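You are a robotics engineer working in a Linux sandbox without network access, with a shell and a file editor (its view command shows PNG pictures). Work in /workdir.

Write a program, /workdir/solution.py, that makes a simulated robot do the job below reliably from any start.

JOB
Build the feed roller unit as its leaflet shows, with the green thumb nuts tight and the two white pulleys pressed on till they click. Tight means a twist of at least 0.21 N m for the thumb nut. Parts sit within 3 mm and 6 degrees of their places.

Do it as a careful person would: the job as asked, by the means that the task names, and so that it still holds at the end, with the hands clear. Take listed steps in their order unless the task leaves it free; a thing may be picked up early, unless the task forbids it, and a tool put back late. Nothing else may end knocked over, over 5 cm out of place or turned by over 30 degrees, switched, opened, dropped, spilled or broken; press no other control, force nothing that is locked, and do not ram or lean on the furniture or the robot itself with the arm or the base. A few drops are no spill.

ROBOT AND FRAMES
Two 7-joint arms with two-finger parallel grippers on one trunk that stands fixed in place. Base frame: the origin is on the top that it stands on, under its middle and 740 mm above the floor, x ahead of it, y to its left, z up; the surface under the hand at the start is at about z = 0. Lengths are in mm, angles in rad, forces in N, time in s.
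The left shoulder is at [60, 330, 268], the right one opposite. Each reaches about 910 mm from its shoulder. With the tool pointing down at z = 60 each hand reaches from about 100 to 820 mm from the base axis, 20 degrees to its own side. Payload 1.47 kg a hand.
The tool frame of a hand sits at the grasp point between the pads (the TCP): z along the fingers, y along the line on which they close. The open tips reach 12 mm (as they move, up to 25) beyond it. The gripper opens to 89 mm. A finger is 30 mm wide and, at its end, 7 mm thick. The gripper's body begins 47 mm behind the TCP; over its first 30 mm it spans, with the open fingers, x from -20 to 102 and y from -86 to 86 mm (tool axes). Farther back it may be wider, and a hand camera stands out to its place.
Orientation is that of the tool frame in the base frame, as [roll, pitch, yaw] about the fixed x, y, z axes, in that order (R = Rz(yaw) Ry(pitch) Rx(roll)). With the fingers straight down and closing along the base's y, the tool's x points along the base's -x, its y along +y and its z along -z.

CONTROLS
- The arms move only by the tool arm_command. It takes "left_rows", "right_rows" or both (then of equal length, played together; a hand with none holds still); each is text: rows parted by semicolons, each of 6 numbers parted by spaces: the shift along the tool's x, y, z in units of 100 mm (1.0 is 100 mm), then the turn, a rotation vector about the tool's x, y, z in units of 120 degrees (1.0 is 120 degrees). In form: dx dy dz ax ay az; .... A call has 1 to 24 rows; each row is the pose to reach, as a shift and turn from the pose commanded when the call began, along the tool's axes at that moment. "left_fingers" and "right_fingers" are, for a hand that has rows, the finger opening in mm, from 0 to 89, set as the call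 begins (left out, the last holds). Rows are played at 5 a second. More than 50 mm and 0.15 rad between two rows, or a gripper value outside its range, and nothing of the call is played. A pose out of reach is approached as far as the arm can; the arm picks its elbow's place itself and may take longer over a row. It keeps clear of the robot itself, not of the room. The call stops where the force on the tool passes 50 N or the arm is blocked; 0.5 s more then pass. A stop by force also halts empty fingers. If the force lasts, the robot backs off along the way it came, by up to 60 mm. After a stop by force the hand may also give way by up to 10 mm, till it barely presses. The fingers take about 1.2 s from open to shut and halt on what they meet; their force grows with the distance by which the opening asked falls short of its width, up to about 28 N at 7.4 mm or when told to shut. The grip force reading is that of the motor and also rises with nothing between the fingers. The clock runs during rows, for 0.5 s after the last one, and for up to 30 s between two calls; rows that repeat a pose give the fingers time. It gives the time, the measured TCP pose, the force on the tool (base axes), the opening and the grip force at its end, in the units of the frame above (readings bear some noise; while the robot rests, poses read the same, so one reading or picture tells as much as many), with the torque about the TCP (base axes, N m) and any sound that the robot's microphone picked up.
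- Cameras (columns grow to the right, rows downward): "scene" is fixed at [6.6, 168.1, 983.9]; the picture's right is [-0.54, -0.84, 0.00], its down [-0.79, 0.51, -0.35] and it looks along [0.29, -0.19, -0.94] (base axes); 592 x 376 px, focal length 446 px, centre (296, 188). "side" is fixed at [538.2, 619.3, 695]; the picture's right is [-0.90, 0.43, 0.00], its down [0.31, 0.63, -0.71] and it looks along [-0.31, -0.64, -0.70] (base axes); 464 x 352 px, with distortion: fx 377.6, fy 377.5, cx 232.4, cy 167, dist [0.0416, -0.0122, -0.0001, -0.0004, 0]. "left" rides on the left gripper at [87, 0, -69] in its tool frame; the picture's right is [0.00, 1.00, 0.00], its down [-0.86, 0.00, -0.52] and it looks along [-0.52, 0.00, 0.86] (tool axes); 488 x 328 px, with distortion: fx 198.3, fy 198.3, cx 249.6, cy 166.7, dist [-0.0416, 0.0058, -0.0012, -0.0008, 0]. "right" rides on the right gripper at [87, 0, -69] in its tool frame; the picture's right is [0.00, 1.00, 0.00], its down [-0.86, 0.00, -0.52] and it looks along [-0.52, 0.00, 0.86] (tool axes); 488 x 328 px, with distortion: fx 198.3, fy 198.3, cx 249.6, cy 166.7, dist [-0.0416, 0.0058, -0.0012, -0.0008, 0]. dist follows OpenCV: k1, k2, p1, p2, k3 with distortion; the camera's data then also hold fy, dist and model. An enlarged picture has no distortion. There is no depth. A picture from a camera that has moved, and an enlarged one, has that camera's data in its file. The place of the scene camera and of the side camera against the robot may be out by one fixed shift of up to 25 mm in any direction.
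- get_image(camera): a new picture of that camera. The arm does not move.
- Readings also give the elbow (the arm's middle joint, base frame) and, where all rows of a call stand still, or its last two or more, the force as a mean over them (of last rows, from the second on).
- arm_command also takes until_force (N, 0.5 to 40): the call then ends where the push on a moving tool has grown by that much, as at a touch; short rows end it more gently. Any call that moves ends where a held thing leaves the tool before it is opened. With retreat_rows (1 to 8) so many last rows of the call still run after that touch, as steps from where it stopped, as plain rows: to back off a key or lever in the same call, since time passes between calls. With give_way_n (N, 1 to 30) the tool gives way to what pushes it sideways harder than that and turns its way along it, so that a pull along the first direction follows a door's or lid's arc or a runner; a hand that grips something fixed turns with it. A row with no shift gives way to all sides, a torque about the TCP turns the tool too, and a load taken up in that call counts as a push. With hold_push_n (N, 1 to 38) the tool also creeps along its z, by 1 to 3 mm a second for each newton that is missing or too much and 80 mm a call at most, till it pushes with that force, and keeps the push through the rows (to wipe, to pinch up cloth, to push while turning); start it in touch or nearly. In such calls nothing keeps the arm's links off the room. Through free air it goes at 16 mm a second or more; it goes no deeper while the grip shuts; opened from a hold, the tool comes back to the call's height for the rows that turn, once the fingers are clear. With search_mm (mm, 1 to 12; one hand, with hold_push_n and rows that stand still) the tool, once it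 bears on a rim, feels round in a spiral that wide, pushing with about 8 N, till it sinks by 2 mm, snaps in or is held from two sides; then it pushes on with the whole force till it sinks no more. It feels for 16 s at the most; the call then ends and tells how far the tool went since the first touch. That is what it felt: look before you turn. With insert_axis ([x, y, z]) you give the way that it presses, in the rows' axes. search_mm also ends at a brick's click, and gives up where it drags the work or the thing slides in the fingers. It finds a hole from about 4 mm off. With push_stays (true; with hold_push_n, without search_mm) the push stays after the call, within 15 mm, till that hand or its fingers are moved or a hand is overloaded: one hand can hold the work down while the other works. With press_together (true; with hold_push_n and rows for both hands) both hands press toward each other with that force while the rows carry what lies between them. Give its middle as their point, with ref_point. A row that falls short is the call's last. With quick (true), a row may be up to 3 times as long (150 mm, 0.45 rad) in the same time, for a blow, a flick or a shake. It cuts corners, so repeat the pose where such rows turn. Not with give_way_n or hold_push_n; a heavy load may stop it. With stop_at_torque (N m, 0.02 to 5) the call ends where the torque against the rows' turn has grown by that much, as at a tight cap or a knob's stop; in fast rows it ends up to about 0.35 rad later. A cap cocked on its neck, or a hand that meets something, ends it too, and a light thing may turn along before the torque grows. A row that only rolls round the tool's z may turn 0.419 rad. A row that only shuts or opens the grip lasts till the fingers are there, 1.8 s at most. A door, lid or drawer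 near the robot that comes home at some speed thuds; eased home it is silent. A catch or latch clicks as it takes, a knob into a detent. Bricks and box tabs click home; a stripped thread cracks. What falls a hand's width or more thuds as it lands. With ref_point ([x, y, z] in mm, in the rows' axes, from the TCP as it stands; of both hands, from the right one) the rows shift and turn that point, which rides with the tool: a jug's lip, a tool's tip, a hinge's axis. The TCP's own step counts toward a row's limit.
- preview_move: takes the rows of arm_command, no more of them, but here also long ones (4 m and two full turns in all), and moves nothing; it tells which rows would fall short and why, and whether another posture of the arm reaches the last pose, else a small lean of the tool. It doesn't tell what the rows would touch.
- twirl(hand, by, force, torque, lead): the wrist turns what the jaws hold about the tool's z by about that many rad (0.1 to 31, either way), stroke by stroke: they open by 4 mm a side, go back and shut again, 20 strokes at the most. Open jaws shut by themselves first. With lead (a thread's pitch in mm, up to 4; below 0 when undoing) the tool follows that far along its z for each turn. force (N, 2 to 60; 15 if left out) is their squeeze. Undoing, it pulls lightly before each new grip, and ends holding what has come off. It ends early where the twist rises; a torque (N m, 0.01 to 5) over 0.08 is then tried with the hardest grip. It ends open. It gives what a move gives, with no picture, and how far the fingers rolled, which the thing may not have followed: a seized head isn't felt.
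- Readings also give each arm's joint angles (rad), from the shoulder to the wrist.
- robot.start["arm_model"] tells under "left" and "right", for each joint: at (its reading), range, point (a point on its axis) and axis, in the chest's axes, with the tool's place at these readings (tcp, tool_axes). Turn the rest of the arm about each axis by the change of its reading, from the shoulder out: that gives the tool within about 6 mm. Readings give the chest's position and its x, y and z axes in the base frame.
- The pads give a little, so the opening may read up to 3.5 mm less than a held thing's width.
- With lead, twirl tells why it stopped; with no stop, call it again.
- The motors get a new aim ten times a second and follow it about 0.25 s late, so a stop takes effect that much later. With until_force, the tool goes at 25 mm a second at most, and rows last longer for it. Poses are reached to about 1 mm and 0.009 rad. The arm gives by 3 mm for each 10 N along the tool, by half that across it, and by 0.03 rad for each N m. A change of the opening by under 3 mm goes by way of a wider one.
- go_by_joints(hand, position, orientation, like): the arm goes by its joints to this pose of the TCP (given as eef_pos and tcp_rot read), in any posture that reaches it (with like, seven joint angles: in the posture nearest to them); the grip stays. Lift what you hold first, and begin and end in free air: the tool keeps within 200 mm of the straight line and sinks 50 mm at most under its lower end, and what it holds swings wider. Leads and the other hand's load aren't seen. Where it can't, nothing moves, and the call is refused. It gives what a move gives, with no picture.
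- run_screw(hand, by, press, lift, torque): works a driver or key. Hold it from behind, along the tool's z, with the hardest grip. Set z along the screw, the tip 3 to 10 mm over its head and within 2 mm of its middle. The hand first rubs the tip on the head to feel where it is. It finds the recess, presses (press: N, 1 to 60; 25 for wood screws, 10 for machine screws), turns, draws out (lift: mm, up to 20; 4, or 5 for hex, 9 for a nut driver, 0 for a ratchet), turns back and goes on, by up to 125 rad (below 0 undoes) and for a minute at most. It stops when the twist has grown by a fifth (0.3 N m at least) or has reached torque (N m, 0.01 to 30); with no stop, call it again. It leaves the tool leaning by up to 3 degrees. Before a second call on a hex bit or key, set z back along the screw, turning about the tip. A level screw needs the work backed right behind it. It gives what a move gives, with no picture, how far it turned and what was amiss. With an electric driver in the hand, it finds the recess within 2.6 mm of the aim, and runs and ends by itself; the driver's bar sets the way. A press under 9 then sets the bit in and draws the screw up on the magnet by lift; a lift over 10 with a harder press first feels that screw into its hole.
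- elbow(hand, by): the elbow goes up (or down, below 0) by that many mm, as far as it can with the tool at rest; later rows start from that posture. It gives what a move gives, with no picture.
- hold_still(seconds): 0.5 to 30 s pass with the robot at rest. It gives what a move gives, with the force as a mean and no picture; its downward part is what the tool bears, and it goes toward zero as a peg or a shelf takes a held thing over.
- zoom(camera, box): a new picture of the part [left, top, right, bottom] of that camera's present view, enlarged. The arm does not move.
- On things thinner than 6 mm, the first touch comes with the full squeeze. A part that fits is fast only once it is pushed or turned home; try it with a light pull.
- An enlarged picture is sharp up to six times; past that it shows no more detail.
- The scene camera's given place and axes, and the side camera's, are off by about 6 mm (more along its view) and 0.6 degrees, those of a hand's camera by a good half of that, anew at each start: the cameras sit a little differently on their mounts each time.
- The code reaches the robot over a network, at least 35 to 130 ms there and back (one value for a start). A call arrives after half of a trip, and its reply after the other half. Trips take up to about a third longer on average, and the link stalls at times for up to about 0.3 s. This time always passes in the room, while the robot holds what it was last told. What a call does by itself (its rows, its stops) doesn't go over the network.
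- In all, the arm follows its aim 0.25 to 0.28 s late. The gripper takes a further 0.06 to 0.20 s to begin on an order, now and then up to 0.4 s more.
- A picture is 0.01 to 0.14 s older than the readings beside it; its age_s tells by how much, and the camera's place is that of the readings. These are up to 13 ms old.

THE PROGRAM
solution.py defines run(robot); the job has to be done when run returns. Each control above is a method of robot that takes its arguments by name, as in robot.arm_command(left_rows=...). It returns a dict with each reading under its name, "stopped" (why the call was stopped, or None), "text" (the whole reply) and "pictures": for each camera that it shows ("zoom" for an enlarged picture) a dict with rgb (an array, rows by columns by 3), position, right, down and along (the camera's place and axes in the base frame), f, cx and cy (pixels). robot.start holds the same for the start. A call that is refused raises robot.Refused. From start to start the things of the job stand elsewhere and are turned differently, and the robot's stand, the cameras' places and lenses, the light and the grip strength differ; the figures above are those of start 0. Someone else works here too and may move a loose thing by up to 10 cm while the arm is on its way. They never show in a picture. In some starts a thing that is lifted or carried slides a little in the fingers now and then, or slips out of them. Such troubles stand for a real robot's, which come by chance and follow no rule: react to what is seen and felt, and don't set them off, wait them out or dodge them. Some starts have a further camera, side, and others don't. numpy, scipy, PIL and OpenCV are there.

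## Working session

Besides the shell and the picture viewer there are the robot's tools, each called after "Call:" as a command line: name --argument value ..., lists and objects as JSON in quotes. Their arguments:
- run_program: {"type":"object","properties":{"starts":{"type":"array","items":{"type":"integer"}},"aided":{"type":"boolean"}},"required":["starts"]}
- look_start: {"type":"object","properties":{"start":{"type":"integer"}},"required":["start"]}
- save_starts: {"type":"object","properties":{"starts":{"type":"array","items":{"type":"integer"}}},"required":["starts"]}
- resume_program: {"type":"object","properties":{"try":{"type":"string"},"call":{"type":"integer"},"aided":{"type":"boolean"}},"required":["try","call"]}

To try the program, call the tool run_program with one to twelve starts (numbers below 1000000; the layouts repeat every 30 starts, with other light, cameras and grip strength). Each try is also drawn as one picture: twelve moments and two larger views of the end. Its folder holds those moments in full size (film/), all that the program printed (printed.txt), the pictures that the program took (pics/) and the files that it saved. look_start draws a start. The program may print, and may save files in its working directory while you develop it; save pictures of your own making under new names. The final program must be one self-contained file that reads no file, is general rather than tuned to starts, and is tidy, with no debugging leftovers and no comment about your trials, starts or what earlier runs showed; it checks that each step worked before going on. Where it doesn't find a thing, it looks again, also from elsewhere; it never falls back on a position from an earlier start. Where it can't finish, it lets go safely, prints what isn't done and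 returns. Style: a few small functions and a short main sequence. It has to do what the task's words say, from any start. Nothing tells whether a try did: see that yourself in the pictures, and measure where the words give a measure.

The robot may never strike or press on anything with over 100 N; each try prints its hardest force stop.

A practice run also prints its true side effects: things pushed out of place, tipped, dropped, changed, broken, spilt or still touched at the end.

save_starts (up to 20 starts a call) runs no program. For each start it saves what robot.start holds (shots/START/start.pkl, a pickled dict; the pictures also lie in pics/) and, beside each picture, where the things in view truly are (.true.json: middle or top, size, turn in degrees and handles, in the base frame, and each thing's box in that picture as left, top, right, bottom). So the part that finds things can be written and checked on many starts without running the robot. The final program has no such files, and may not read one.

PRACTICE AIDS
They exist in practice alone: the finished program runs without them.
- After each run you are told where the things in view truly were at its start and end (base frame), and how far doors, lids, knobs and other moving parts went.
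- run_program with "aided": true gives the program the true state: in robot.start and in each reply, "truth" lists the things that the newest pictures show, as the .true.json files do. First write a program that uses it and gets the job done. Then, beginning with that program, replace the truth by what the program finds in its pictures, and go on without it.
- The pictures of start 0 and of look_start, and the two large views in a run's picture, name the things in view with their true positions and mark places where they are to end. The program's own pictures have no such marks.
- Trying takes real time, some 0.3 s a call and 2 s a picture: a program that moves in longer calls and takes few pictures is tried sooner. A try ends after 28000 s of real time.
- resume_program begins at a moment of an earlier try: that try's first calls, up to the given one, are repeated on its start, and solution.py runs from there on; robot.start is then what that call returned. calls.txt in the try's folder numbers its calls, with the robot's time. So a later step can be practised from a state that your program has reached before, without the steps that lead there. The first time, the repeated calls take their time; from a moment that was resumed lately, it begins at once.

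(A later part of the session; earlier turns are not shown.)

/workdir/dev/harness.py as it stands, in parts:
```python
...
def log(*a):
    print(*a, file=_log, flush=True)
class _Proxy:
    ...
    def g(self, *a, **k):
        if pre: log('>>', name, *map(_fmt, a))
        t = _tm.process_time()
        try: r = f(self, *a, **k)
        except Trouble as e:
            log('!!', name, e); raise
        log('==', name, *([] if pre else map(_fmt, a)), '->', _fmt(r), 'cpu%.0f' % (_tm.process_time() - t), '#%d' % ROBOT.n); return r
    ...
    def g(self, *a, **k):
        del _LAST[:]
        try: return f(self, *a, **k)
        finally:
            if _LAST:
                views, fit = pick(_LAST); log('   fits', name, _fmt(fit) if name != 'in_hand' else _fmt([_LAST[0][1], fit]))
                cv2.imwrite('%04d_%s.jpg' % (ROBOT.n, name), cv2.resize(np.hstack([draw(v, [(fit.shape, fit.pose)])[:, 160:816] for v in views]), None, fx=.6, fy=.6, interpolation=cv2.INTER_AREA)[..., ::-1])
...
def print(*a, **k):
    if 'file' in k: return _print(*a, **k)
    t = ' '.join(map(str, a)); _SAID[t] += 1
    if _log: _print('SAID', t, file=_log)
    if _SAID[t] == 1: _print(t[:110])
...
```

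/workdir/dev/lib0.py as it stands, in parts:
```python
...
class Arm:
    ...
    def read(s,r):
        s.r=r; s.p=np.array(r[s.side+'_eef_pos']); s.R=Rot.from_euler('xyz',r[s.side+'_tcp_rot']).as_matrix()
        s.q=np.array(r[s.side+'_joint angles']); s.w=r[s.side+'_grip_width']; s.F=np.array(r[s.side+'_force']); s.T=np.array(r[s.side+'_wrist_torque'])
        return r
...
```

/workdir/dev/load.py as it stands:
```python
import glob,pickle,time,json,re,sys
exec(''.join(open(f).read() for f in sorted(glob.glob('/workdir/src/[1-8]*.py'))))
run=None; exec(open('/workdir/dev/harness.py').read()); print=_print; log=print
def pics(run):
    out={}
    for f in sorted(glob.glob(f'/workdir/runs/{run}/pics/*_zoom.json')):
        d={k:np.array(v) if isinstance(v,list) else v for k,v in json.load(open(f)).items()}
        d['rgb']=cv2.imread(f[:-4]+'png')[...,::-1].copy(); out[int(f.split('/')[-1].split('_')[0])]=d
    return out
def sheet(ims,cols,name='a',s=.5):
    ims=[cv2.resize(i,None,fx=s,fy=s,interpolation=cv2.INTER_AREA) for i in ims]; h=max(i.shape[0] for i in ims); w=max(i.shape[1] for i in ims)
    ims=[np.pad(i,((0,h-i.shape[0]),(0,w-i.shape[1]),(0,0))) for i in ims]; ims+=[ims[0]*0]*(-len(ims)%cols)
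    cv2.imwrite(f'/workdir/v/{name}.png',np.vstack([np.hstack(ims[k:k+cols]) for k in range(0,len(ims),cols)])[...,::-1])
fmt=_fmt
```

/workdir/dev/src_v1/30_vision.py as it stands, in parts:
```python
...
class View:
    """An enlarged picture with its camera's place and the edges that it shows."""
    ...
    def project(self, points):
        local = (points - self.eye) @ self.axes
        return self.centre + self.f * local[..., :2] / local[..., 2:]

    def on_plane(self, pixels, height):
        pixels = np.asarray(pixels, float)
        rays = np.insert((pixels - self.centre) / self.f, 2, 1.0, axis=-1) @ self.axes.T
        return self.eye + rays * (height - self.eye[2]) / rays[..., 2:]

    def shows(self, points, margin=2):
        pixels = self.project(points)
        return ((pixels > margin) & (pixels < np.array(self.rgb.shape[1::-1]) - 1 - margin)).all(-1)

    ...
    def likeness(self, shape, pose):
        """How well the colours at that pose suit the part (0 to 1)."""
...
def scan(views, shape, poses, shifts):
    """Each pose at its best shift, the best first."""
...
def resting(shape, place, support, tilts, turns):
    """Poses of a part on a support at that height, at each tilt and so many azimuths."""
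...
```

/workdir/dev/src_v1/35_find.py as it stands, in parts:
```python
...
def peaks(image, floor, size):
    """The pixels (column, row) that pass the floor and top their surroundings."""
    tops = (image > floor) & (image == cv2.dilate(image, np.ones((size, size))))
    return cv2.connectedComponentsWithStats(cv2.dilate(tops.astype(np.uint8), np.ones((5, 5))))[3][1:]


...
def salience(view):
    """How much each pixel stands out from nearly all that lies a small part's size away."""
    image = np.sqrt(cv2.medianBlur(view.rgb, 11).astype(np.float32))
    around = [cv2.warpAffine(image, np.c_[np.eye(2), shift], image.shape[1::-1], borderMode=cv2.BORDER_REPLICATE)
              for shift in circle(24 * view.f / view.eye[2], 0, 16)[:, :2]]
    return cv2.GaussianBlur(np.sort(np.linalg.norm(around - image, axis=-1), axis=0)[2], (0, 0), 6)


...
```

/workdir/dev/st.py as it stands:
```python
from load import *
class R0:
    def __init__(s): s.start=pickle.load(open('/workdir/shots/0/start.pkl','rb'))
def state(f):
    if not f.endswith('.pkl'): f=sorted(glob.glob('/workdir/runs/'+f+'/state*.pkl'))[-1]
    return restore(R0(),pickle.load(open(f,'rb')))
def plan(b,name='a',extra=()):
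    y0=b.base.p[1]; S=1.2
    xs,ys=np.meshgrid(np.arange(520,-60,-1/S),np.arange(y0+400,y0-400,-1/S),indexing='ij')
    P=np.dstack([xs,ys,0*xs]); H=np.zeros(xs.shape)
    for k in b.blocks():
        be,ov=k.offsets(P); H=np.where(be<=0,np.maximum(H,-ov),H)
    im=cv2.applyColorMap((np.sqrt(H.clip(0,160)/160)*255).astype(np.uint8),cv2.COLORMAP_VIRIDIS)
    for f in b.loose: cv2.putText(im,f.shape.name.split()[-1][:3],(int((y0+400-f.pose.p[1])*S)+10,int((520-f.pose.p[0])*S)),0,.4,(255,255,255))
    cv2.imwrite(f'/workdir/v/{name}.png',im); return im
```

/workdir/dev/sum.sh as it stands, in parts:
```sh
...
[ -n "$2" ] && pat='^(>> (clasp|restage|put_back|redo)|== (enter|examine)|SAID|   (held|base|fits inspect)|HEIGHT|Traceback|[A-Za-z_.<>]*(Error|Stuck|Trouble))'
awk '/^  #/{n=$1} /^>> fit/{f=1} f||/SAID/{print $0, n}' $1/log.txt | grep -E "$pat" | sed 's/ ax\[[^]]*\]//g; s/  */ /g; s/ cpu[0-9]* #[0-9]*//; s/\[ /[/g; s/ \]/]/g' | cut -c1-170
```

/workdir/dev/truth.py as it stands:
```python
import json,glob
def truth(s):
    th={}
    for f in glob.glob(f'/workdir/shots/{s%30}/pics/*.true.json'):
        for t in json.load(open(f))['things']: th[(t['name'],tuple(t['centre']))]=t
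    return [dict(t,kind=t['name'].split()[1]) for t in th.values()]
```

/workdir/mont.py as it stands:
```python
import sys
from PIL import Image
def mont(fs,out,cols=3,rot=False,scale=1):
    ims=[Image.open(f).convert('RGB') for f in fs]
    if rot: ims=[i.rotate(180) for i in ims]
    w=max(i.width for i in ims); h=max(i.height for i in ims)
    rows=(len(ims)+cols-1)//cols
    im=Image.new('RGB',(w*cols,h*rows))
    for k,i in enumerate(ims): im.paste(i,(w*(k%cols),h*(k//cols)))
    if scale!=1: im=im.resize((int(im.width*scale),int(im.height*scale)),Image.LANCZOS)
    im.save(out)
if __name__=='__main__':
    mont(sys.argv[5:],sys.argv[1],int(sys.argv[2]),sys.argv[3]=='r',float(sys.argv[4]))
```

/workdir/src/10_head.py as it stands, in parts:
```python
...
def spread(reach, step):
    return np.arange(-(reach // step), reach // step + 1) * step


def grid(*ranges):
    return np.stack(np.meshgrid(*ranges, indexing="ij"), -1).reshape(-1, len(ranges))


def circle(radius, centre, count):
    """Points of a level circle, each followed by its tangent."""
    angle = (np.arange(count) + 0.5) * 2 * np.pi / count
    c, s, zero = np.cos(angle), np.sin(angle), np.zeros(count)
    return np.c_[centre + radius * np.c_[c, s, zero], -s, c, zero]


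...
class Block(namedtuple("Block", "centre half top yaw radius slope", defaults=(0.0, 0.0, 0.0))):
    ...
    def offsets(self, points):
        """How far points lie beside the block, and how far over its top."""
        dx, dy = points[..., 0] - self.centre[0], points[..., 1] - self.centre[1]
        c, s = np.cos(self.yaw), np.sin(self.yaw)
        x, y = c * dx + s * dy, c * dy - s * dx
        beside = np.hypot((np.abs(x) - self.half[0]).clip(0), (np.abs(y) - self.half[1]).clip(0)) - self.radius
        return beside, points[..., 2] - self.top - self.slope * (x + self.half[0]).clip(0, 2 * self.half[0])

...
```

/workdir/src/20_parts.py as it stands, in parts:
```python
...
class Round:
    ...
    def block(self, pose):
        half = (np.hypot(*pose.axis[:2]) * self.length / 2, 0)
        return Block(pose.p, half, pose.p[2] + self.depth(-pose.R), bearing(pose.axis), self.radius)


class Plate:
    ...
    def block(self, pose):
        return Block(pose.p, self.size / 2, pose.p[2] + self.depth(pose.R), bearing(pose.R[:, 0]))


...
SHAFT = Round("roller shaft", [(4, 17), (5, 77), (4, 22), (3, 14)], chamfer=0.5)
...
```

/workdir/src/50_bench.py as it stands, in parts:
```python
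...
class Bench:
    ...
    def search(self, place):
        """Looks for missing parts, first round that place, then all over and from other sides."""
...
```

```bash
cd /workdir; cat > dev/stats.py <<'P'
import sys,re,glob,collections,numpy as np
np.set_printoptions(precision=2,suppress=True,linewidth=200)
num=lambda s:[float(x) for x in re.findall(r'-?\d+\.?\d*',s)]
H=collections.defaultdict(list); E=collections.defaultdict(list)
for d in sum((sorted(glob.glob('runs/%s_start*'%r)) for r in sys.argv[1:]),[]):
    L=open(d+'/log.txt').read().split('\n'); name=None; feel=None; touch=0
    for l in L:
        if l.startswith('>> fit'): name=l.split()[-2]
        if l.startswith('   held'): v=num(l); H[name].append(v[3:9]); feel=None; touch=0
        if 'search_mm' in l: feel=d[5:]+l.split()[0]+' '+re.sub(r'\s+',' ',l[l.find('{'):])[36:150]
        if re.search(r'until_force=[345] .*stopped in',l): touch+=1
        if l.startswith('== enter'): E[name].append((touch,feel,'True' in l))
for k in H:
    h=np.array(H[k]); print('%-7s n%d mean'%(k,len(h)),h.mean(0)[[0,1,2,4]],'sd',h.std(0)[[0,1,2,4]],'touched',sum(e[0]>0 for e in E[k]),'felt',sum(bool(e[1]) for e in E[k]),'of',len(E[k]))
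for k in E:
    for e in E[k]:
        if e[1]: print(k,e[1],e[2])
P
python3 dev/stats.py 018 020
```

```text
bush    n80 mean [ 0.07 -0.08 -0.01 -0.09] sd [0.86 0.41 0.06 0.54] touched 21 felt 21 of 42
shaft   n37 mean [-0.46 -0.13  0.08 -0.26] sd [0.87 0.62 0.49 1.79] touched 14 felt 14 of 37
roller  n63 mean [ 0.05 -0.07  0.   -0.03] sd [0.98 0.38 0.   0.19] touched 0 felt 0 of 53
sleeve  n36 mean [-0.18 -0.04 -0.    0.21] sd [0.96 0.34 0.01 1.07] touched 0 felt 0 of 28
pillar  n25 mean [-0.06 -0.19  0.   -0.02] sd [0.84 0.39 0.   0.34] touched 0 felt 3 of 25
plate   n14 mean [ 0.4  -0.22  0.04  0.  ] sd [0.33 0.53 0.14 0.29] touched 4 felt 2 of 11
nut     n26 mean [-0.12 -0.12  0.26  0.13] sd [1.62 0.26 1.29 0.32] touched 19 felt 4 of 21
pulley  n5 mean [ 0.41 -0.18  0.   -0.1 ] sd [0.94 0.19 0.   0.18] touched 2 felt 2 of 5
bush 018_start0#222  touch': [-0.8, -0.3, -0.3], 'stopped in row 1 (left hand)': 'it sank and bears again, or is held from two sides;  True
bush 018_start2#190  touch': [1.6, -0.7, -1.7], 'stopped in row 1 (left hand)': 'it sank and bears again, or is held from two sides; t True
bush 018_start2#215  touch': [-0.3, 1.4, -7.8], 'stopped in row 1 (left hand)': 'it sank and bears again, or is held from two sides; t True
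bush 018_start22#194  touch': [-0.8, 0.8, -8.9], 'stopped in row 1 (left hand)': 'it sank and bears again, or is held from two sides; t True
bush 018_start24#236  touch': [-1.1, 0.1, -0.7], 'stopped in row 1 (left hand)': 'it sank and bears again, or is held from two sides; t True
bush 018_start3#243 t touch': [-0.1, -0.9, -8.7], 'stopped in row 1 (right hand)': 'it sank and bears again, or is held from two sides True
bush 018_start3#270  touch': [0.6, 0.8, -0.5], 'stopped in row 1 (left hand)': 'it sank and bears again, or is held from two sides; th True
bush 020_start0#226  touch': [-0.7, -0.7, -0.3], 'stopped in row 1 (left hand)': 'it sank and bears again, or is held from two sides;  True
bush 020_start0#251  touch': [-1.4, -0.5, -9.0], 'stopped in row 1 (left hand)': 'it sank and bears again, or is held from two sides;  True
bush 020_start1#402 t touch': [0.4, -0.7, -0.4], 'stopped in row 1 (right hand)': 'it sank and bears again, or is held from two sides; True
bush 020_start11#336  touch': [-0.5, 0.6, -8.7], 'stopped in row 1 (left hand)': 'it sank and bears again, or is held from two sides; t True
bush 020_start11#361  touch': [-0.9, 0.9, -7.0], 'stopped in row 1 (left hand)': 'it sank and bears again, or is held from two sides; t True
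bush 020_start13#230  touch': [0.7, -0.5, -0.2], 'stopped in row 1 (left hand)': 'it sank and bears again, or is held from two sides; t True
bush 020_start21#239  touch': [-0.9, -0.4, -0.4], 'stopped in row 1 (left hand)': 'it sank and bears again, or is held from two sides;  True
bush 020_start21#264  touch': [-1.0, 0.8, -1.2], 'stopped in row 1 (left hand)': 'it sank and bears again, or is held from two sides; t True
bush 020_start25#256  touch': [-0.1, 1.0, -8.4], 'stopped in row 1 (left hand)': 'it sank and bears again, or is held from two sides; t True
bush 020_start3#263  touch': [-0.4, 0.0, -8.5], 'stopped in row 1 (left hand)': 'it sank and bears again, or is held from two sides; t True
bush 020_start3#288  touch': [-0.4, -1.2, -1.6], 'stopped in row 1 (left hand)': 'it sank and bears again, or is held from two sides;  True
bush 020_start5#235  touch': [-0.8, -0.4, -7.8], 'stopped in row 1 (left hand)': 'it sank and bears again, or is held from two sides;  True
bush 020_start5#260  touch': [-1.3, -1.4, -8.5], 'stopped in row 1 (left hand)': 'it sank and bears again, or is held from two sides;  True
bush 020_start8#274  touch': [-1.0, 1.4, -0.3]} True
shaft 018_start22#258  touch': [-3.2, 0.2, -17.2], 'stopped in row 1 (left hand)': 'it sank and bears again, or is held from two sides;  True
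shaft 018_start24#260  touch': [2.7, -0.1, -2.2]} False
shaft 018_start24#280  touch': [-3.1, 2.3, -16.3], 'stopped in row 1 (left hand)': 'it sank and bears again, or is held from two sides;  True
shaft 018_start3#294  touch': [-1.8, 1.4, -2.1]} True
shaft 020_start0#276  touch': [-0.1, -3.1, -1.6]} False
shaft 020_start0#306  touch': [0.8, -0.2, -1.8]} True
shaft 020_start11#386  touch': [-3.2, 2.3, -17.9], 'stopped in row 1 (left hand)': 'it sank and bears again, or is held from two sides;  True
shaft 020_start11#411  touch': [0.7, -2.6, -2.0]} True
shaft 020_start11#484 t touch': [1.1, -1.3, -1.9]} False
shaft 020_start11#515 t touch': [6.3, -0.7, -9.8], 'stopped in row 1 (right hand)': 'it sank and bears again, or is held from two sides; True
shaft 020_start21#314  touch': [0.8, -2.8, -1.2]} False
shaft 020_start21#352  touch': [-2.8, -2.6, -17.1], 'stopped in row 1 (left hand)': 'it sank and bears again, or is held from two sides; True
shaft 020_start5#310  touch': [2.9, -0.3, -1.8]} True
shaft 020_start9#292 t touch': [1.5, -3.1, -1.5]} True
pillar 018_start9#502 d as far as the arm can': "row 1 (row 1: the arm would meet the robot's body; short by 0.0 mm and 0.0 rad)"} True
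pillar 020_start9#533 d as far as the arm can': "row 1 (row 1: the arm would meet the robot's body; short by 0.0 mm and 0.0 rad)", 'the  False
pillar 020_start9#578 d as far as the arm can': "row 1 (row 1: the arm would meet the robot's body; short by 0.0 mm and 0.0 rad)", 'the  True
plate 018_start3#594  touch': [-0.3, -1.7, -1.0], 'stopped in row 1 (left hand)': 'it sank and bears again, or is held from two sides;  True
plate 020_start21#774  touch': [-7.3, 0.5, -0.8]} True
nut 018_start2#657 t touch': [-0.8, -0.6, -4.7], 'stopped in row 1 (right hand)': 'it sank and bears again, or is held from two sides True
nut 018_start2#691 t touch': [-2.1, 1.6, -5.1], 'stopped in row 1 (right hand)': 'it sank and bears again, or is held from two sides; True
nut 018_start22#561 t touch': [-2.2, -0.1, -1.5], 'stopped in row 1 (right hand)': 'it sank and bears again, or is held from two sides True
nut 018_start24#720  touch': [-0.8, 1.5, -7.3], 'stopped in row 1 (left hand)': 'it sank and bears again, or is held from two sides; t True
pulley 020_start0#783  touch': [-0.6, -1.5, -13.8], 'heard': 'snap', 'stopped in row 1 (left hand)': 'it sank and bears again, or is hel True
pulley 020_start0#809  touch': [0.1, -1.0, -0.9], 'heard': 'snap', 'stopped in row 1 (left hand)': 'it sank and bears again, or is held  True
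```

```bash
cd /workdir; for s in 11 5; do echo "== $s"; awk '/SAID the roller shaft is not/{f=1} f' runs/020_start$s/log.txt | grep -E "^(== (examine|hints_in)|>> (clasp|search)|SAID)" | sed 's/  */ /g; s/\[ /[/g; s/ \]/]/g' | cut -c1-200 | grep -v -- "-> \[\] cpu" | head -14; done
```

```text
== 11
SAID the roller shaft is not on the unit
>> search [382.54 251.47 73.28]
== hints_in [] 450 -> [shaft [178.2 314.9 9.] t90/90 s0.27 | shaft [182. 412.1 9.] t90/-138 s0.17 | roller [161.6 362.3 15.] t0/0 s0.16 | shaft [178.1 296. 9.] t90/90 s0.15] cpu29 #438
== hints_in [] 450 -> [shaft [178.3 312.9 9.] t90/90 s0.26 | shaft [384.1 248.5 69.] t0/0 s0.16 | shaft [218.5 443.7 9.] t90/36 s0.16 | shaft [451.5 257.2 9.] t90/0 s0.16 | shaft [322.2 376.4 9.] t90/
== hints_in [] 450 -> [shaft [220.6 418.9 9.] t90/-72 s0.16] cpu12 #442
== hints_in [] 450 -> [roller [153.5 56.5 15.] t0/0 s0.67 | shaft [428.9 -319.3 9.] t90/-90 s0.33 | shaft [433.2 -234.2 69.] t0/0 s0.24 | shaft [214.4 11. 9.] t90/-96 s0.18 | shaft [215.9 108.5 9.] t9
== examine roller [153.5 56.5 15.] t0/0 s0.67 -> roller [151.3 57.1 9.3] t0/-67 s0.64 cpu1 #448
== hints_in [] 450 -> [shaft [176.7 307.5 9.] t90/90 s0.26 | shaft [171.7 233.5 69.] t180/0 s0.24 | shaft [216.9 130.8 9.] t90/-90 s0.21 | shaft [-35.4 275.2 9.] t90/-156 s0.21 | shaft [171. 281.3 69.
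== hints_in [] 450 -> [shaft [175.1 320.1 9.] t90/-90 s0.30 | shaft [245.6 200.4 9.] t90/0 s0.28 | shaft [182.5 379.8 9.] t90/6 s0.20 | shaft [-42.4 368.7 9.] t90/162 s0.18 | shaft [168.7 345.9 69.] t
== hints_in [] 450 -> [shaft [219.2 82.4 9.] t90/-90 s0.33 | shaft [136.8 37.2 69.] t180/0 s0.27 | shaft [219.2 120.1 9.] t90/90 s0.27 | shaft [198.9 -66.6 9.] t90/-96 s0.25 | shaft [123.2 44.9 9.] t9
== hints_in [] 450 -> [shaft [426.5 -307.2 9.] t90/90 s0.45 | shaft [406.1 -277.1 69.] t180/0 s0.31 | shaft [465.7 -115.1 9.] t90/84 s0.25 | shaft [140.8 -282.2 9.] t90/84 s0.19 | shaft [259.2 -255.1 
== examine shaft [426.5 -307.2 9.] t90/90 s0.45 -> shaft [426. -309.4 21.3] t89/-90 s0.53 cpu62 #465
>> clasp shaft [426. -309.4 21.3] t89/-90 s0.53 grip 2.5 right pitch 60 tool [426. -339.4 38.6] tilt 29 yaw 90 held [17.7 0. 29.7]
SAID the roller shaft is not on the unit
== 5
SAID the roller shaft is not on the unit
>> search [382.4 552.68 73.46]
== hints_in [] 450 -> [shaft [486.9 330.1 9.] t90/-90 s0.18] cpu12 #337
== hints_in [] 450 -> [shaft [487.6 332. 9.] t90/-90 s0.19] cpu8 #339
== hints_in [] 450 -> [shaft [380.7 674.6 69.] t180/0 s0.16] cpu6 #341
== hints_in [] 450 -> [shaft [485. 275.8 9.] t90/90 s0.25 | shaft [427.8 -0.2 9.] t90/90 s0.21 | shaft [420.6 38. 69.] t0/0 s0.18 | shaft [486.7 312.6 9.] t90/90 s0.18 | shaft [428.2 -17.3 9.] t90/-90
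== hints_in [] 450 -> [shaft [218.8 402.5 9.] t90/-90 s0.36 | shaft [218.4 460.5 9.] t90/-90 s0.27 | shaft [30. 395.6 9.] t90/-120 s0.19] cpu33 #345
== examine shaft [218.8 402.5 9.] t90/-90 s0.36 -> None cpu62 #362
== hints_in [] 450 -> [shaft [217.4 428. 9.] t90/90 s0.31 | shaft [211.6 368.5 69.] t0/0 s0.25 | shaft [342.5 432.6 9.] t90/-90 s0.24 | shaft [275.4 317.3 9.] t90/0 s0.19] cpu32 #367
== hints_in [] 450 -> [shaft [428. -6.3 9.] t90/90 s0.32 | shaft [408.5 22.4 69.] t180/0 s0.26] cpu16 #369
== hints_in [] 450 -> [shaft [255.5 11.6 9.] t90/84 s0.24] cpu10 #371
== examine shaft [428. -6.3 9.] t90/90 s0.32 -> None cpu58 #381
== examine shaft [217.4 428. 9.] t90/90 s0.31 -> None cpu61 #400
== examine shaft [218.4 460.5 9.] t90/-90 s0.27 -> None cpu57 #415
```

```bash
cd /workdir; for s in 1; do echo "== $s"; grep -E "^(== (examine)|>> (search|fit)|SAID)" runs/020_start$s/log.txt | sed 's/  */ /g; s/\[ /[/g; s/ \]/]/g; s/== examine//; s/ cpu[0-9]*//' | cut -c1-200 | grep -E "roller|search" | grep -v shaft | head -14; done; echo; grep -m1 "== hints_in" runs/020_start1/log.txt | tr '|' '\n' | grep roller;  echo == 25; awk '/>> restage/{f=1} f' runs/020_start25/log.txt | grep -E "^(== (examine|hints_in)|>> (clasp|search|fit)|SAID)" | sed 's/  */ /g; s/\[ /[/g; s/ \]/]/g' | cut -c1-160 | grep -v -- "-> \[\] cpu" | head -8;  grep -E "^(== (examine)|SAID)" runs/020_start25/log.txt | grep roller | sed 's/  */ /g; s/\[ /[/g; s/ \]/]/g; s/== examine//; s/ cpu[0-9]*//' | head
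```

```text
== 1
 roller [345.8 -203.5 15.] t0/0 s0.70 -> None #157
 roller [162.2 -225.8 15.] t0/0 s0.69 -> None #203
 roller [147.9 -213.9 19.] t90/150 s0.16 -> roller [160.4 -224.1 10.8] t0/67 s0.52 #216
 roller [64.3 -133.8 15.] t0/0 s0.62 -> None #245
 roller [372.8 137.5 19.] t90/135 s0.21 -> roller [388.9 131.9 10.] t0/12 s0.88 #249
>> search [260.29 -190.01 6.79]
 roller [344.3 -199.7 15.] t0/0 s0.39 -> None #281
 roller [162.5 -221.6 15.] t0/0 s0.47 -> None #302
 roller [63.3 -131.9 15.] t0/0 s0.74 -> None #314
 roller [344.3 -202.5 15.] t0/0 s0.74 -> None #340
 roller [162.6 -226.6 15.] t0/0 s0.37 -> None #358
 roller [63.3 -133.5 15.] t0/0 s0.73 -> None #373
>> search [188.5 -139.62 9.11]
 roller [340.9 -200.9 15.] t0/0 s0.43 -> None #438

 roller [390.8 129.   15. ] t0/0 s0.76 
 roller [ 345.8 -203.5   15. ] t0/0 s0.70 
 roller [ 162.2 -225.8   15. ] t0/0 s0.69 
 roller [  64.3 -133.8   15. ] t0/0 s0.62 
 roller [372.8 137.5  19. ] t90/135 s0.21 
 roller [ 147.9 -213.9   19. ] t90/150 s0.16 
== 25
>> clasp roller [236.3 438.6 14.9] t30/93 s0.76 grip 1.9 left pitch -10 tool [235.9 447. 38.3] tilt 20 yaw 94 held [0. 0. 24.9]
== examine roller [140. -90.9 11.] t0/0 s1.00 -> None cpu13 #518
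>> search [140. -90.93 11.]
== hints_in [] 450 -> [roller [135.7 -88.3 15.] t0/0 s0.26] cpu1 #523
== hints_in [] 450 -> [roller [145. -90.2 15.] t0/0 s0.63] cpu1 #528
== hints_in [] 550 -> [roller [139.8 -89.9 15.] t0/0 s0.49] cpu1 #543
== examine roller [139.8 -89.9 15.] t0/0 s0.49 -> None cpu14 #552
== hints_in [] 550 -> [roller [144.3 -88.9 15.] t0/0 s0.72] cpu1 #558
 roller [133.6 38.5 15.] t0/0 s0.66 -> roller [134.1 38.6 10.4] t0/-161 s0.84 #162
 roller [180.8 218.3 15.] t0/0 s0.73 -> roller [183.4 221.4 11.2] t0/-108 s0.87 #173
 roller [236.8 442.3 15.] t0/0 s0.54 -> roller [236.3 438.6 14.9] t30/93 s0.76 #229
 roller [148.4 -188.3 15.] t0/0 s0.74 -> roller [144.7 -188.2 9.5] t0/-75 s0.85 #239
SAID the right arm cannot get over the feed roller
 roller [140. -90.9 11.] t0/0 s1.00 -> None #518
 roller [139.8 -89.9 15.] t0/0 s0.49 -> None #552
 roller [142. -90.2 15.] t0/0 s0.76 -> None #588
 roller [142.5 -90. 15.] t0/0 s0.73 -> None #614
 roller [143.5 -90.3 15.] t0/0 s0.59 -> None #646
```

```bash
cd /workdir; grep -B1 -E "== examine roller" runs/020_start1/log.txt runs/020_start25/log.txt -h | grep fits | head -24 | cut -c1-80 | sed -n '1,5p;17,24p'; python3 mont.py v/a.png 1 r 0.8 runs/020_start1/0157_examine.jpg runs/020_start1/0245_examine.jpg runs/020_start25/0518_examine.jpg
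```

```text
   fits examine roller [ 345.2 -202.4   10.9] t0/-130 s0.89
   fits examine roller [ 160.6 -224.1   10.8] t0/32 s0.87
   fits examine roller [ 160.4 -224.1   10.8] t0/67 s0.88
   fits examine roller [  58.6 -131.3    9.7] t0/9 s0.88
   fits examine roller [388.9 131.9  10. ] t0/40 s0.89
   fits examine roller [  58.7 -131.4   10.3] t0/154 s0.85
   fits examine roller [  58.5 -131.3    9.9] t0/19 s0.88
   fits examine roller [ 345.2 -202.3   10.4] t0/-171 s0.89
   fits examine roller [ 160.5 -224.2   10.2] t0/22 s0.90
   fits examine roller [  58.7 -131.5   10.1] t0/-43 s0.76
   fits examine roller [ 345.2 -202.4   10.4] t0/-105 s0.91
   fits examine roller [ 160.4 -224.1    9.9] t0/-42 s0.89
   fits examine roller [  58.7 -131.3    9.5] t0/60 s0.79
```

View /workdir/v/a.png

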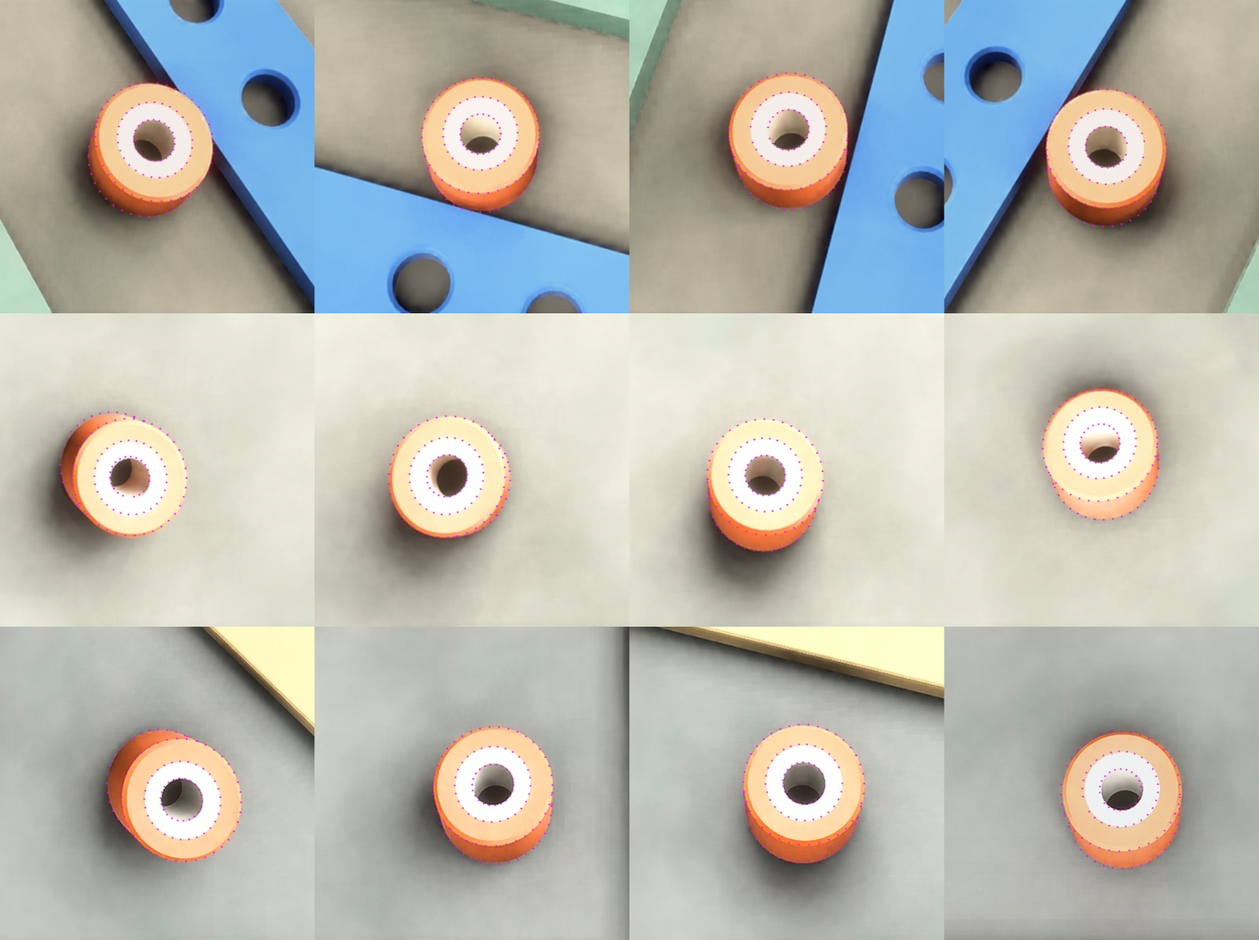

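```bash
cd /workdir; cat > dev/exam.py <<'P'
import sys,re,glob,collections,numpy as np
sys.path.insert(0,'dev'); from truth import truth
num=lambda s:[float(x) for x in re.findall(r'-?\d+\.?\d*',s)]
A=collections.defaultdict(list); Rj=collections.defaultdict(list)
for d in sum((sorted(glob.glob('runs/%s_start*'%r)) for r in sys.argv[1:]),[]):
    T=truth(int(d.split('start')[1])); last=None
    for l in open(d+'/log.txt'):
        if l.startswith('   fits examine'): last=l
        if l.startswith('== examine'):
            res=l.split('->')[1]
            if res.strip().startswith('None'):
                if last:
                    k=last.split()[2]; v=num(last); real=any(t['kind']==k and np.hypot(t['centre'][0]-v[0],t['centre'][1]-v[1])<5 for t in T)
                    Rj[k].append((v[-1],'*' if real else '',d[5:].replace('start','')+'#'+l.split('#')[-1].strip()))
            else: A[res.split()[0]].append((num(res.split('cpu')[0])[-1],num(last)[-1],d[5:].replace('start','')+'#'+l.split('#')[-1].strip()))
            last=None
for k in A: print('OK ',k,len(A[k]),' '.join('%.2f/%.2f(%s)'%x for x in sorted(A[k])[:4]),'| min raw %.2f'%min(x[1] for x in A[k]))
for k in Rj: print('REJ',k,len(Rj[k]),'true:',sum(x[1]=='*' for x in Rj[k]),' '.join('%.2f%s(%s)'%x for x in sorted(Rj[k])[::-1] if x[1]=='' )[:170])
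P
python3 dev/exam.py 018 020
```

```text
OK  shaft 33 0.52/0.53(020_21#120) 0.53/0.55(020_11#465) 0.61/0.61(020_25#118) 0.63/0.63(018_24#99) | min raw 0.53
OK  pillar 38 0.64/0.66(020_9#613) 0.67/0.68(020_21#124) 0.72/0.72(020_25#128) 0.73/0.74(020_13#88) | min raw 0.66
OK  roller 76 0.51/0.91(020_1#728) 0.52/0.88(020_1#216) 0.52/0.88(020_1#786) 0.60/0.93(020_3#175) | min raw 0.64
OK  bush 109 0.57/0.59(020_13#768) 0.57/0.59(020_9#1055) 0.57/0.59(020_9#947) 0.57/0.60(020_13#822) | min raw 0.59
OK  pulley 34 0.67/0.68(020_25#219) 0.70/0.70(018_3#160) 0.70/0.71(018_22#119) 0.77/0.77(020_3#222) | min raw 0.68
OK  plate 17 0.65/0.66(018_24#144) 0.66/0.67(020_0#154) 0.67/0.68(020_8#154) 0.68/0.69(020_25#215) | min raw 0.66
OK  nut 42 0.56/0.59(020_3#158) 0.62/0.64(018_24#679) 0.62/0.64(018_3#204) 0.63/0.65(020_3#238) | min raw 0.59
OK  sleeve 44 0.56/0.58(020_8#479) 0.58/0.60(020_8#452) 0.61/0.64(020_8#218) 0.61/0.64(020_8#506) | min raw 0.58
REJ pillar 13 true: 0 0.52(018_2#524) 0.48(020_21#697) 0.46(020_21#615) 0.44(018_0#478) 0.43(020_21#679) 0.43(018_2#508) 0.42(018_2#542) 0.40(020_21#687) 0.40(018_2#498) 0.38(020_21#623) 0.37(
REJ sleeve 2 true: 0 0.40(020_3#150) 0.40(018_3#130)
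REJ bush 1 true: 0 0.41(018_3#194)
REJ roller 51 true: 42 0.93(020_25#709) 0.91(020_25#588) 0.91(020_25#552) 0.89(020_25#743) 0.88(020_25#678) 0.82(020_25#775) 0.82(020_25#614) 0.76(020_25#518) 0.71(020_25#646)
REJ shaft 38 true: 0 0.51(020_11#575) 0.50(020_5#639) 0.45(020_11#621) 0.44(020_5#381) 0.43(020_5#570) 0.39(020_5#618) 0.37(020_11#712) 0.37(020_11#648) 0.36(020_11#736) 0.36(020_11#600) 0.35
```

```bash
cd /workdir; for s in 0 21 8; do grep -B3 -E "^(SAID .*slipped)" runs/020_start$s/log.txt | grep -E "^  #|SAID" | sed 's/  */ /g; s/\[ /[/g; s/ \]/]/g; s/ F \[.*T \[[^]]*\]//' | cut -c1-190; done | head -24; echo; awk '/>> fit long pillar/{f=1} f' runs/020_start9/log.txt | grep -E "^(>> clasp|SAID|  #(53[0-4]|57[5-9]|58[0-3]) )" | sed 's/  */ /g; s/\[ /[/g; s/ \]/]/g; s/ F \[.*T \[[^]]*\]//' | cut -c1-200 | head -16
```

```text
 #524 arm_command left_rows=4:[0.02 -0. -25. 0. 0. 0.] -> t972 p [382.4, -242.7, 125.2] w 15.6 27.5 
 #525 arm_command left_rows=6:[0.1 -0.01 -152.83 0. 0. 0.] -> t974 p [382.6, -242.1, 274.9] w 15.6 27.8 
 #526 go_by_joints hand=left position=[262.01 -54.21 277.28] orientation=[3.14 0. -1.57] -> t977 p [263.3, -57.0, 278.2] w 0.0 22.7 stopped: the held thing left the tool; the commanded pose 
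SAID the long pillar slipped out of the fingers
 #591 arm_command right_rows=4:[-1.9 18.11 -106.36 0. 0. 0.] -> t1104 p [383.0, 3.1, 62.6] w 0.0 23.0 stopped in row 2: the held thing left the tool; the commanded pose is now the measured o
SAID the thumb nut slipped out of the fingers
 #369 arm_command left_rows=4:[-0.01 -0.01 -25. 0. 0. 0.] -> t729 p [451.3, -43.1, 60.9] w 30.2 27.8 
 #370 arm_command left_rows=6:[-0.03 -0.03 -163.28 0. 0. 0.] -> t731 p [452.4, -44.0, 223.9] w 0.1 19.9 {'heard': 'thud'}
SAID the feed roller slipped out of the fingers
 #603 arm_command right_rows=4:[-0.02 0. -25. 0. 0. 0.] -> t1115 p [371.6, -283.2, 124.9] w 0.0 16.5 
SAID the long pillar slipped out of the fingers
 #647 arm_command right_rows=4:[0.03 0. -25. 0. 0. 0.] -> t1287 p [370.8, -283.7, 124.2] w 15.6 27.4 
 #648 arm_command right_rows=6:[0.17 0. -155.02 0. 0. 0.] -> t1290 p [371.3, -283.3, 280.3] w 15.6 27.5 
 #649 go_by_joints hand=right position=[260.96 76.3 279.67] orientation=[3.14 0. 1.57] -> t1292 p [262.8, 74.2, 279.5] w 0.0 23.3 stopped: the held thing left the tool; the commanded pose is
SAID the long pillar slipped out of the fingers
 #852 arm_command left_rows=4:[2.08 -0.1 -92.93 0. 0. 0.] -> t1840 p [320.1, -273.9, 57.3] w 0.0 17.2 stopped in row 1: the held thing left the tool; the commanded pose is now the measured o
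SAID the bronze bush slipped out of the fingers
 #976 arm_command right_rows=4:[-0.11 -0. -112.65 0. 0. 0.] -> t2067 p [380.9, 51.5, 55.0] w 0.2 16.2 stopped in row 1: the held thing left the tool; the commanded pose is now the measured o
SAID the bronze bush slipped out of the fingers
 #996 go_by_joints hand=right position=[379.66 49.75 165.26] orientation=[3.14 0. 0.] -> t2102 p [379.3, 50.3, 165.3] w 1.7 1.5 {'heard': 'thud'}
SAID the bronze bush slipped out of the fingers
 #1015 arm_command right_rows=5:[-0.15 -0.01 -128.52 0. 0. 0.] -> t2133 p [376.5, 59.5, 180.8] w 0.4 16.9 
SAID the bronze bush slipped out of the fingers

>> clasp pillar [282.5 -80.8 51.2] t0/114 s0.85 grip 1.6 right pitch 0 tool [282.5 -80.8 98.5] tilt 0 yaw 120 held [0. 0. 47.3]
 #530 arm_command until_force=8 right_rows=1:[-0.35 -0.12 16. 0.04 -0.29 -0.] -> t970 p [215.4, 220.6, 235.9] w 15.5 27.6 
 #531 arm_command until_force=5 right_rows=2:[0.06 0.01 11. 0. 0. 0.] -> t971 p [215.6, 221.3, 225.4] w 15.5 28.3 
 #532 arm_command until_force=4 right_rows=5:[0.05 0.01 10. 0. 0. 0.] -> t973 p [215.6, 221.4, 217.3] w 15.5 27.8 
 #533 arm_command hold_push_n=10 search_mm=3 insert_axis=[0.01 -0. 1.] right_rows=1:[0. 0. 0. 0. 0. 0.] -> t990 p [218.8, 222.1, 216.2] w 15.5 28.1 {'right hand out of reach, approached as far as the 
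 #534 arm_command right_rows=3:[0.12 -0.35 -62.48 0. 0. 0.] -> t992 p [219.5, 221.3, 273.6] w 15.5 27.8 
 #575 arm_command right_rows=4:[32.86 -50.28 29.21 0. 0. 0.] -> t1039 p [215.4, 220.7, 252.2] w 15.5 28.0 {'right hand out of reach, approached as far as the arm can': 'row 4 (row 4: the arm would mee
 #576 zoom camera=right box=[151 117 351 252]
 #577 arm_command until_force=8 right_rows=1:[0.45 0.19 16. -0.02 0.85 -0.] -> t1041 p [216.6, 220.7, 236.2] w 15.5 27.6 
 #578 arm_command hold_push_n=10 search_mm=4 insert_axis=[-0.01 -0. 1.] right_rows=1:[0. 0. 0. 0. 0. 0.] -> t1059 p [216.5, 222.3, 215.5] w 15.5 28.2 {'right hand out of reach, approached as far as th
 #579 arm_command until_force=7 give_way_n=1.5 right_rows=24:[-1.5 0.34 93.59 0. 0. 0.] -> t1060 p [217.0, 223.2, 215.4] w 15.5 28.1 stopped in row 3: F changed by as much as was asked; the commanded 
 #580 arm_command until_force=7 give_way_n=1.5 right_rows=24:[-2.15 -0.04 93.49 0. 0. 0.] -> t1061 p [216.9, 224.5, 215.4] w 15.5 27.8 stopped in row 3: F changed by as much as was asked; the commande
 #581 arm_command until_force=7 give_way_n=1.5 right_rows=24:[-2.15 -0.04 93.49 0. 0. 0.] -> t1062 p [217.2, 225.4, 215.4] w 15.5 27.9 stopped in row 3: F changed by as much as was asked; the commande
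 #582 arm_command until_force=7 give_way_n=1.5 right_rows=24:[-2.15 0.15 93.49 0. 0. 0.] -> t1064 p [217.4, 226.0, 215.4] w 15.5 28.2 stopped in row 3: F changed by as much as was asked; the commanded
 #583 arm_command right_rows=1:[0. 0. 0. 0. 0. 0.] right_fingers=24.5 -> t1065 p [217.3, 225.9, 215.3] w 24.8 0.1 
SAID the long pillar is not on the unit
```

```bash
cd /workdir/dev; cat > t_ly.py <<'P'
from st import *
b=state('020_start11'); P=pics('020_start11')
L=open('/workdir/runs/020_start11/log.txt').read()
side={int(n):s for n,s in re.findall(r'#(\d+) zoom camera=(\w+)',L)}
A={a.side:a for a in b.arms}
def V(n,d=500): a=A[side[n]]; return View(P[n],d,a.error,a.grey)
tgt=np.array([246,22,21.])
ims=[]
for n in sorted(side):
    if 541<n<749 and n in P and P[n]['position'][2]>450:
        v=V(n)
        if v.shows(tgt,40) and len(ims)<6:
            s=salience(v); im=v.rgb.copy()
            for p in peaks(s,1.0,15): cv2.circle(im,tuple(p.astype(int)),3,(255,0,0),-1)
            u=v.project(tgt).astype(int); print(n,u,s[u[1],u[0]]); ims.append(im)
sheet(ims,3,'a',.85)
P
python3 t_ly.py; cd ..; python3 - <<'P'
import sys; sys.path.insert(0,'dev')
from truth import *
import numpy as np
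y0=[10,-190,-190,110,-190,410,-90,-290,10,160,110,110,-40,510,-90,10,410,410,-290,-190,-90,10,10,410,-40,110,-40,-190,-90,110]
print([int(max(abs(t['centre'][1]-y0[s]) for t in truth(s))) for s in range(30)], [int(min(t['centre'][0] for s in range(30) for t in truth(s))),int(max(t['centre'][0] for s in range(30) for t in truth(s)))])
P
```

```text
[316, 322, 352, 363, 339, 316, 318, 344, 330, 331, 310, 343, 381, 349, 297, 347, 353, 336, 361, 293, 323, 293, 347, 266, 306, 330, 346, 317, 354, 339] [-13, 553]Traceback (most recent call last):
  File "/workdir/dev/t_ly.py", line 16, in <module>
    sheet(ims,3,'a',.85)
    ~~~~~^^^^^^^^^^^^^^^
  File "/workdir/dev/load.py", line 11, in sheet
    ims=[cv2.resize(i,None,fx=s,fy=s,interpolation=cv2.INTER_AREA) for i in ims]; h=max(i.shape[0] for i in ims); w=max(i.shape[1] for i in ims)
                                                                                    ~~~^^^^^^^^^^^^^^^^^^^^^^^^^
ValueError: max() iterable argument is empty
```

View /workdir/v/a.png

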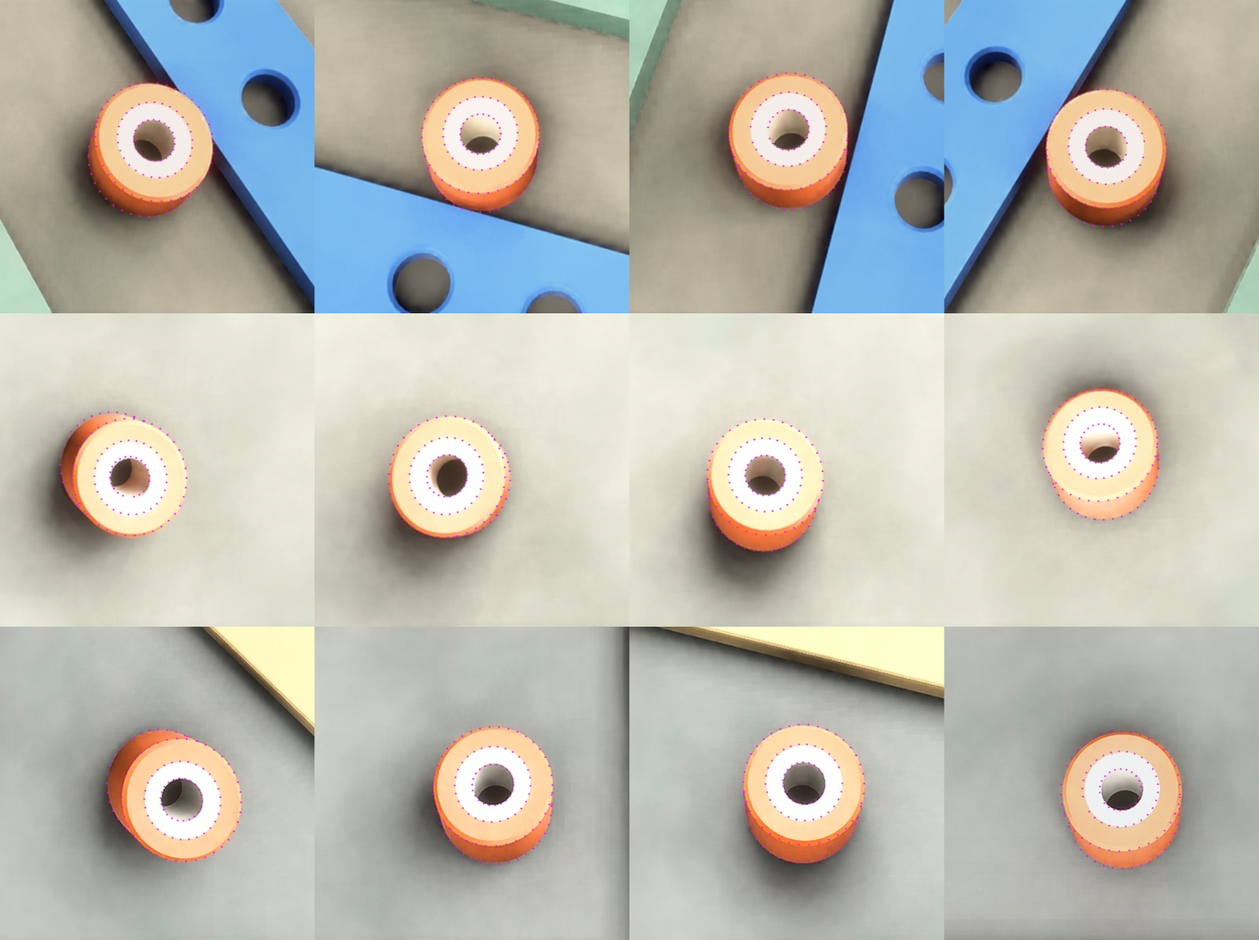

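```bash
cd /workdir; ls runs/020_start11/pics | sed -n '1,3p;20,22p'; ls runs/020_start11/pics | tail -2; grep -c " zoom " runs/020_start11/log.txt; cat runs/020_start11/pics/$(ls runs/020_start11/pics | tail -2 | head -1) | tr -d ' \n' | cut -c1-400
```

```text
000_left.json
000_left.png
000_right.json
018_zoom.png
020_zoom.json
020_zoom.png
805_zoom.json
805_zoom.png
254
{"position":[-32.1,179.1,286.9],"right":[0.7084,0.7058,0.0025],"down":[0.7034,-0.7056,-0.0853],"along":[-0.0585,0.0622,-0.9963],"f":581.2,"cx":94.2,"cy":281.3,"age_s":0.027}
```

```bash
cd /workdir/dev; python3 - <<'P'
s=open('load.py').read()
s=s.replace("""    for f in sorted(glob.glob(f'/workdir/runs/{run}/pics/*_zoom.json')):""","""    N=re.findall(r'#(\\d+) zoom camera=(\\w+)',open(f'/workdir/runs/{run}/log.txt').read())
    F=sorted(glob.glob(f'/workdir/runs/{run}/pics/*_zoom.json'),key=lambda f:int(f.split('/')[-1].split('_')[0]))
    if len(F)!=len(N): print('pics',len(F),'zooms',len(N))
    for f,(n,side) in zip(F[::-1],N[::-1]):""").replace("out[int(f.split('/')[-1].split('_')[0])]=d","d['side']=side; out[int(n)]=d")
open('load.py','w').write(s)
P
python3 t_ly.py 2>&1 | tail -8; ls ../runs/020_start11/pics | grep -c zoom.json
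```

```text
547 [122 193] 1.6632073
551 [368 236] 1.4859769
254
```

View /workdir/v/a.png

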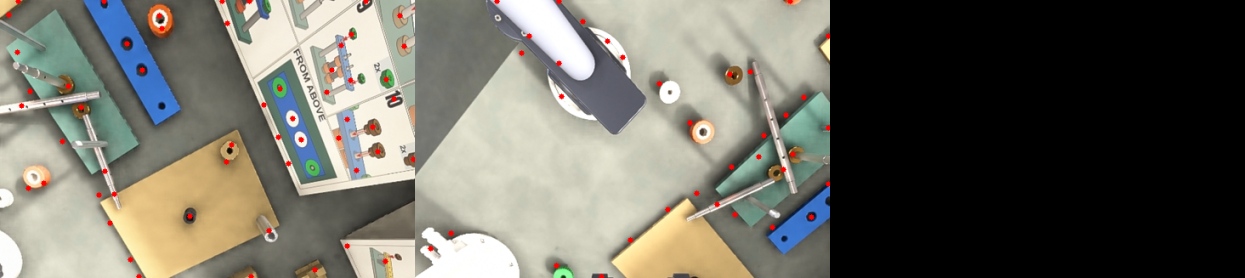

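```bash
cd /workdir/dev; cat > t_ly.py <<'P'
from st import *
b=state('020_start11'); P=pics('020_start11')
A={a.side:a for a in b.arms}
def V(n,d=500): a=A[P[n]['side']]; return View(P[n],d,a.error,a.grey)
tgt=np.array([246,22,21.])
for n in sorted(P):
    if 436<n<749 and P[n]['position'][2]>450:
        v=V(n)
        if v.shows(tgt,30):
            poses=resting(SHAFT,tgt,4,(90,),60); sh=grid(spread(13,.8),spread(13,.8),[0.])
            f=scan([v],SHAFT,poses,sh)[0]
            poses=resting(SHAFT,tgt,16,(90,),240); g=scan([v],SHAFT,poses,sh)[0]
            s=salience(v); pk=[v.on_plane(p,21.) for p in peaks(s,1.0,15)]
            near=[p for p in pk if SHAFT.block(g.pose).offsets(p)[0]<8]
            print(n,fmt(f),'|',fmt(g),'like %.2f'%v.likeness(SHAFT,g.pose),np.round(near)[:,:2].tolist() if near else [])
P
python3 t_ly.py 2>&1 | tail -12; grep "== examine" ../runs/020_start11/log.txt | tail -14 | sed 's/  */ /g' | cut -c12-90
```

```text
444 shaft [251.6  24.4   9. ] t90/0 s0.17 | shaft [235.6  10.   21. ] t90/-96 s0.18 like 1.00 []
547 shaft [240.4  29.2   9. ] t90/90 s0.27 | shaft [244.4  23.6  21. ] t90/75 s0.32 like 1.00 [[262.0, 96.0], [241.0, 15.0], [234.0, -17.0]]
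551 shaft [248.4  22.8   9. ] t90/-108 s0.31 | shaft [244.4  22.8  21. ] t90/-109 s0.36 like 1.00 [[237.0, 8.0]]
shaft [241.7 118.7 9. ] t90/-24 s0.32 -> None cpu59 #575
shaft [135.4 42.1 69. ] t180/0 s0.31 -> None cpu53 #584
shaft [175.8 314.9 9. ] t90/-90 s0.31 -> None cpu66 #600
shaft [211.7 11.8 9. ] t90/-96 s0.29 -> None cpu62 #612
shaft [265.8 178.3 69. ] t0/0 s0.27 -> None cpu54 #621
shaft [245.6 199.8 9. ] t90/0 s0.26 -> None cpu64 #635
shaft [468. -61.7 9. ] t90/-90 s0.26 -> None cpu68 #648
shaft [479.8 -35.4 9. ] t90/-90 s0.26 -> None cpu68 #660
shaft [ 465. -152.8 69. ] t180/0 s0.26 -> None cpu55 #670
shaft [203.8 -64.5 9. ] t90/-96 s0.25 -> None cpu62 #678
shaft [208.5 182.9 9. ] t90/-90 s0.25 -> None cpu44 #693
shaft [176.4 292.2 9. ] t90/90 s0.25 -> None cpu46 #712
shaft [172. 231.6 69. ] t180/0 s0.25 -> None cpu38 #721
shaft [217.6 100.5 9. ] t90/-90 s0.25 -> None cpu56 #736
```

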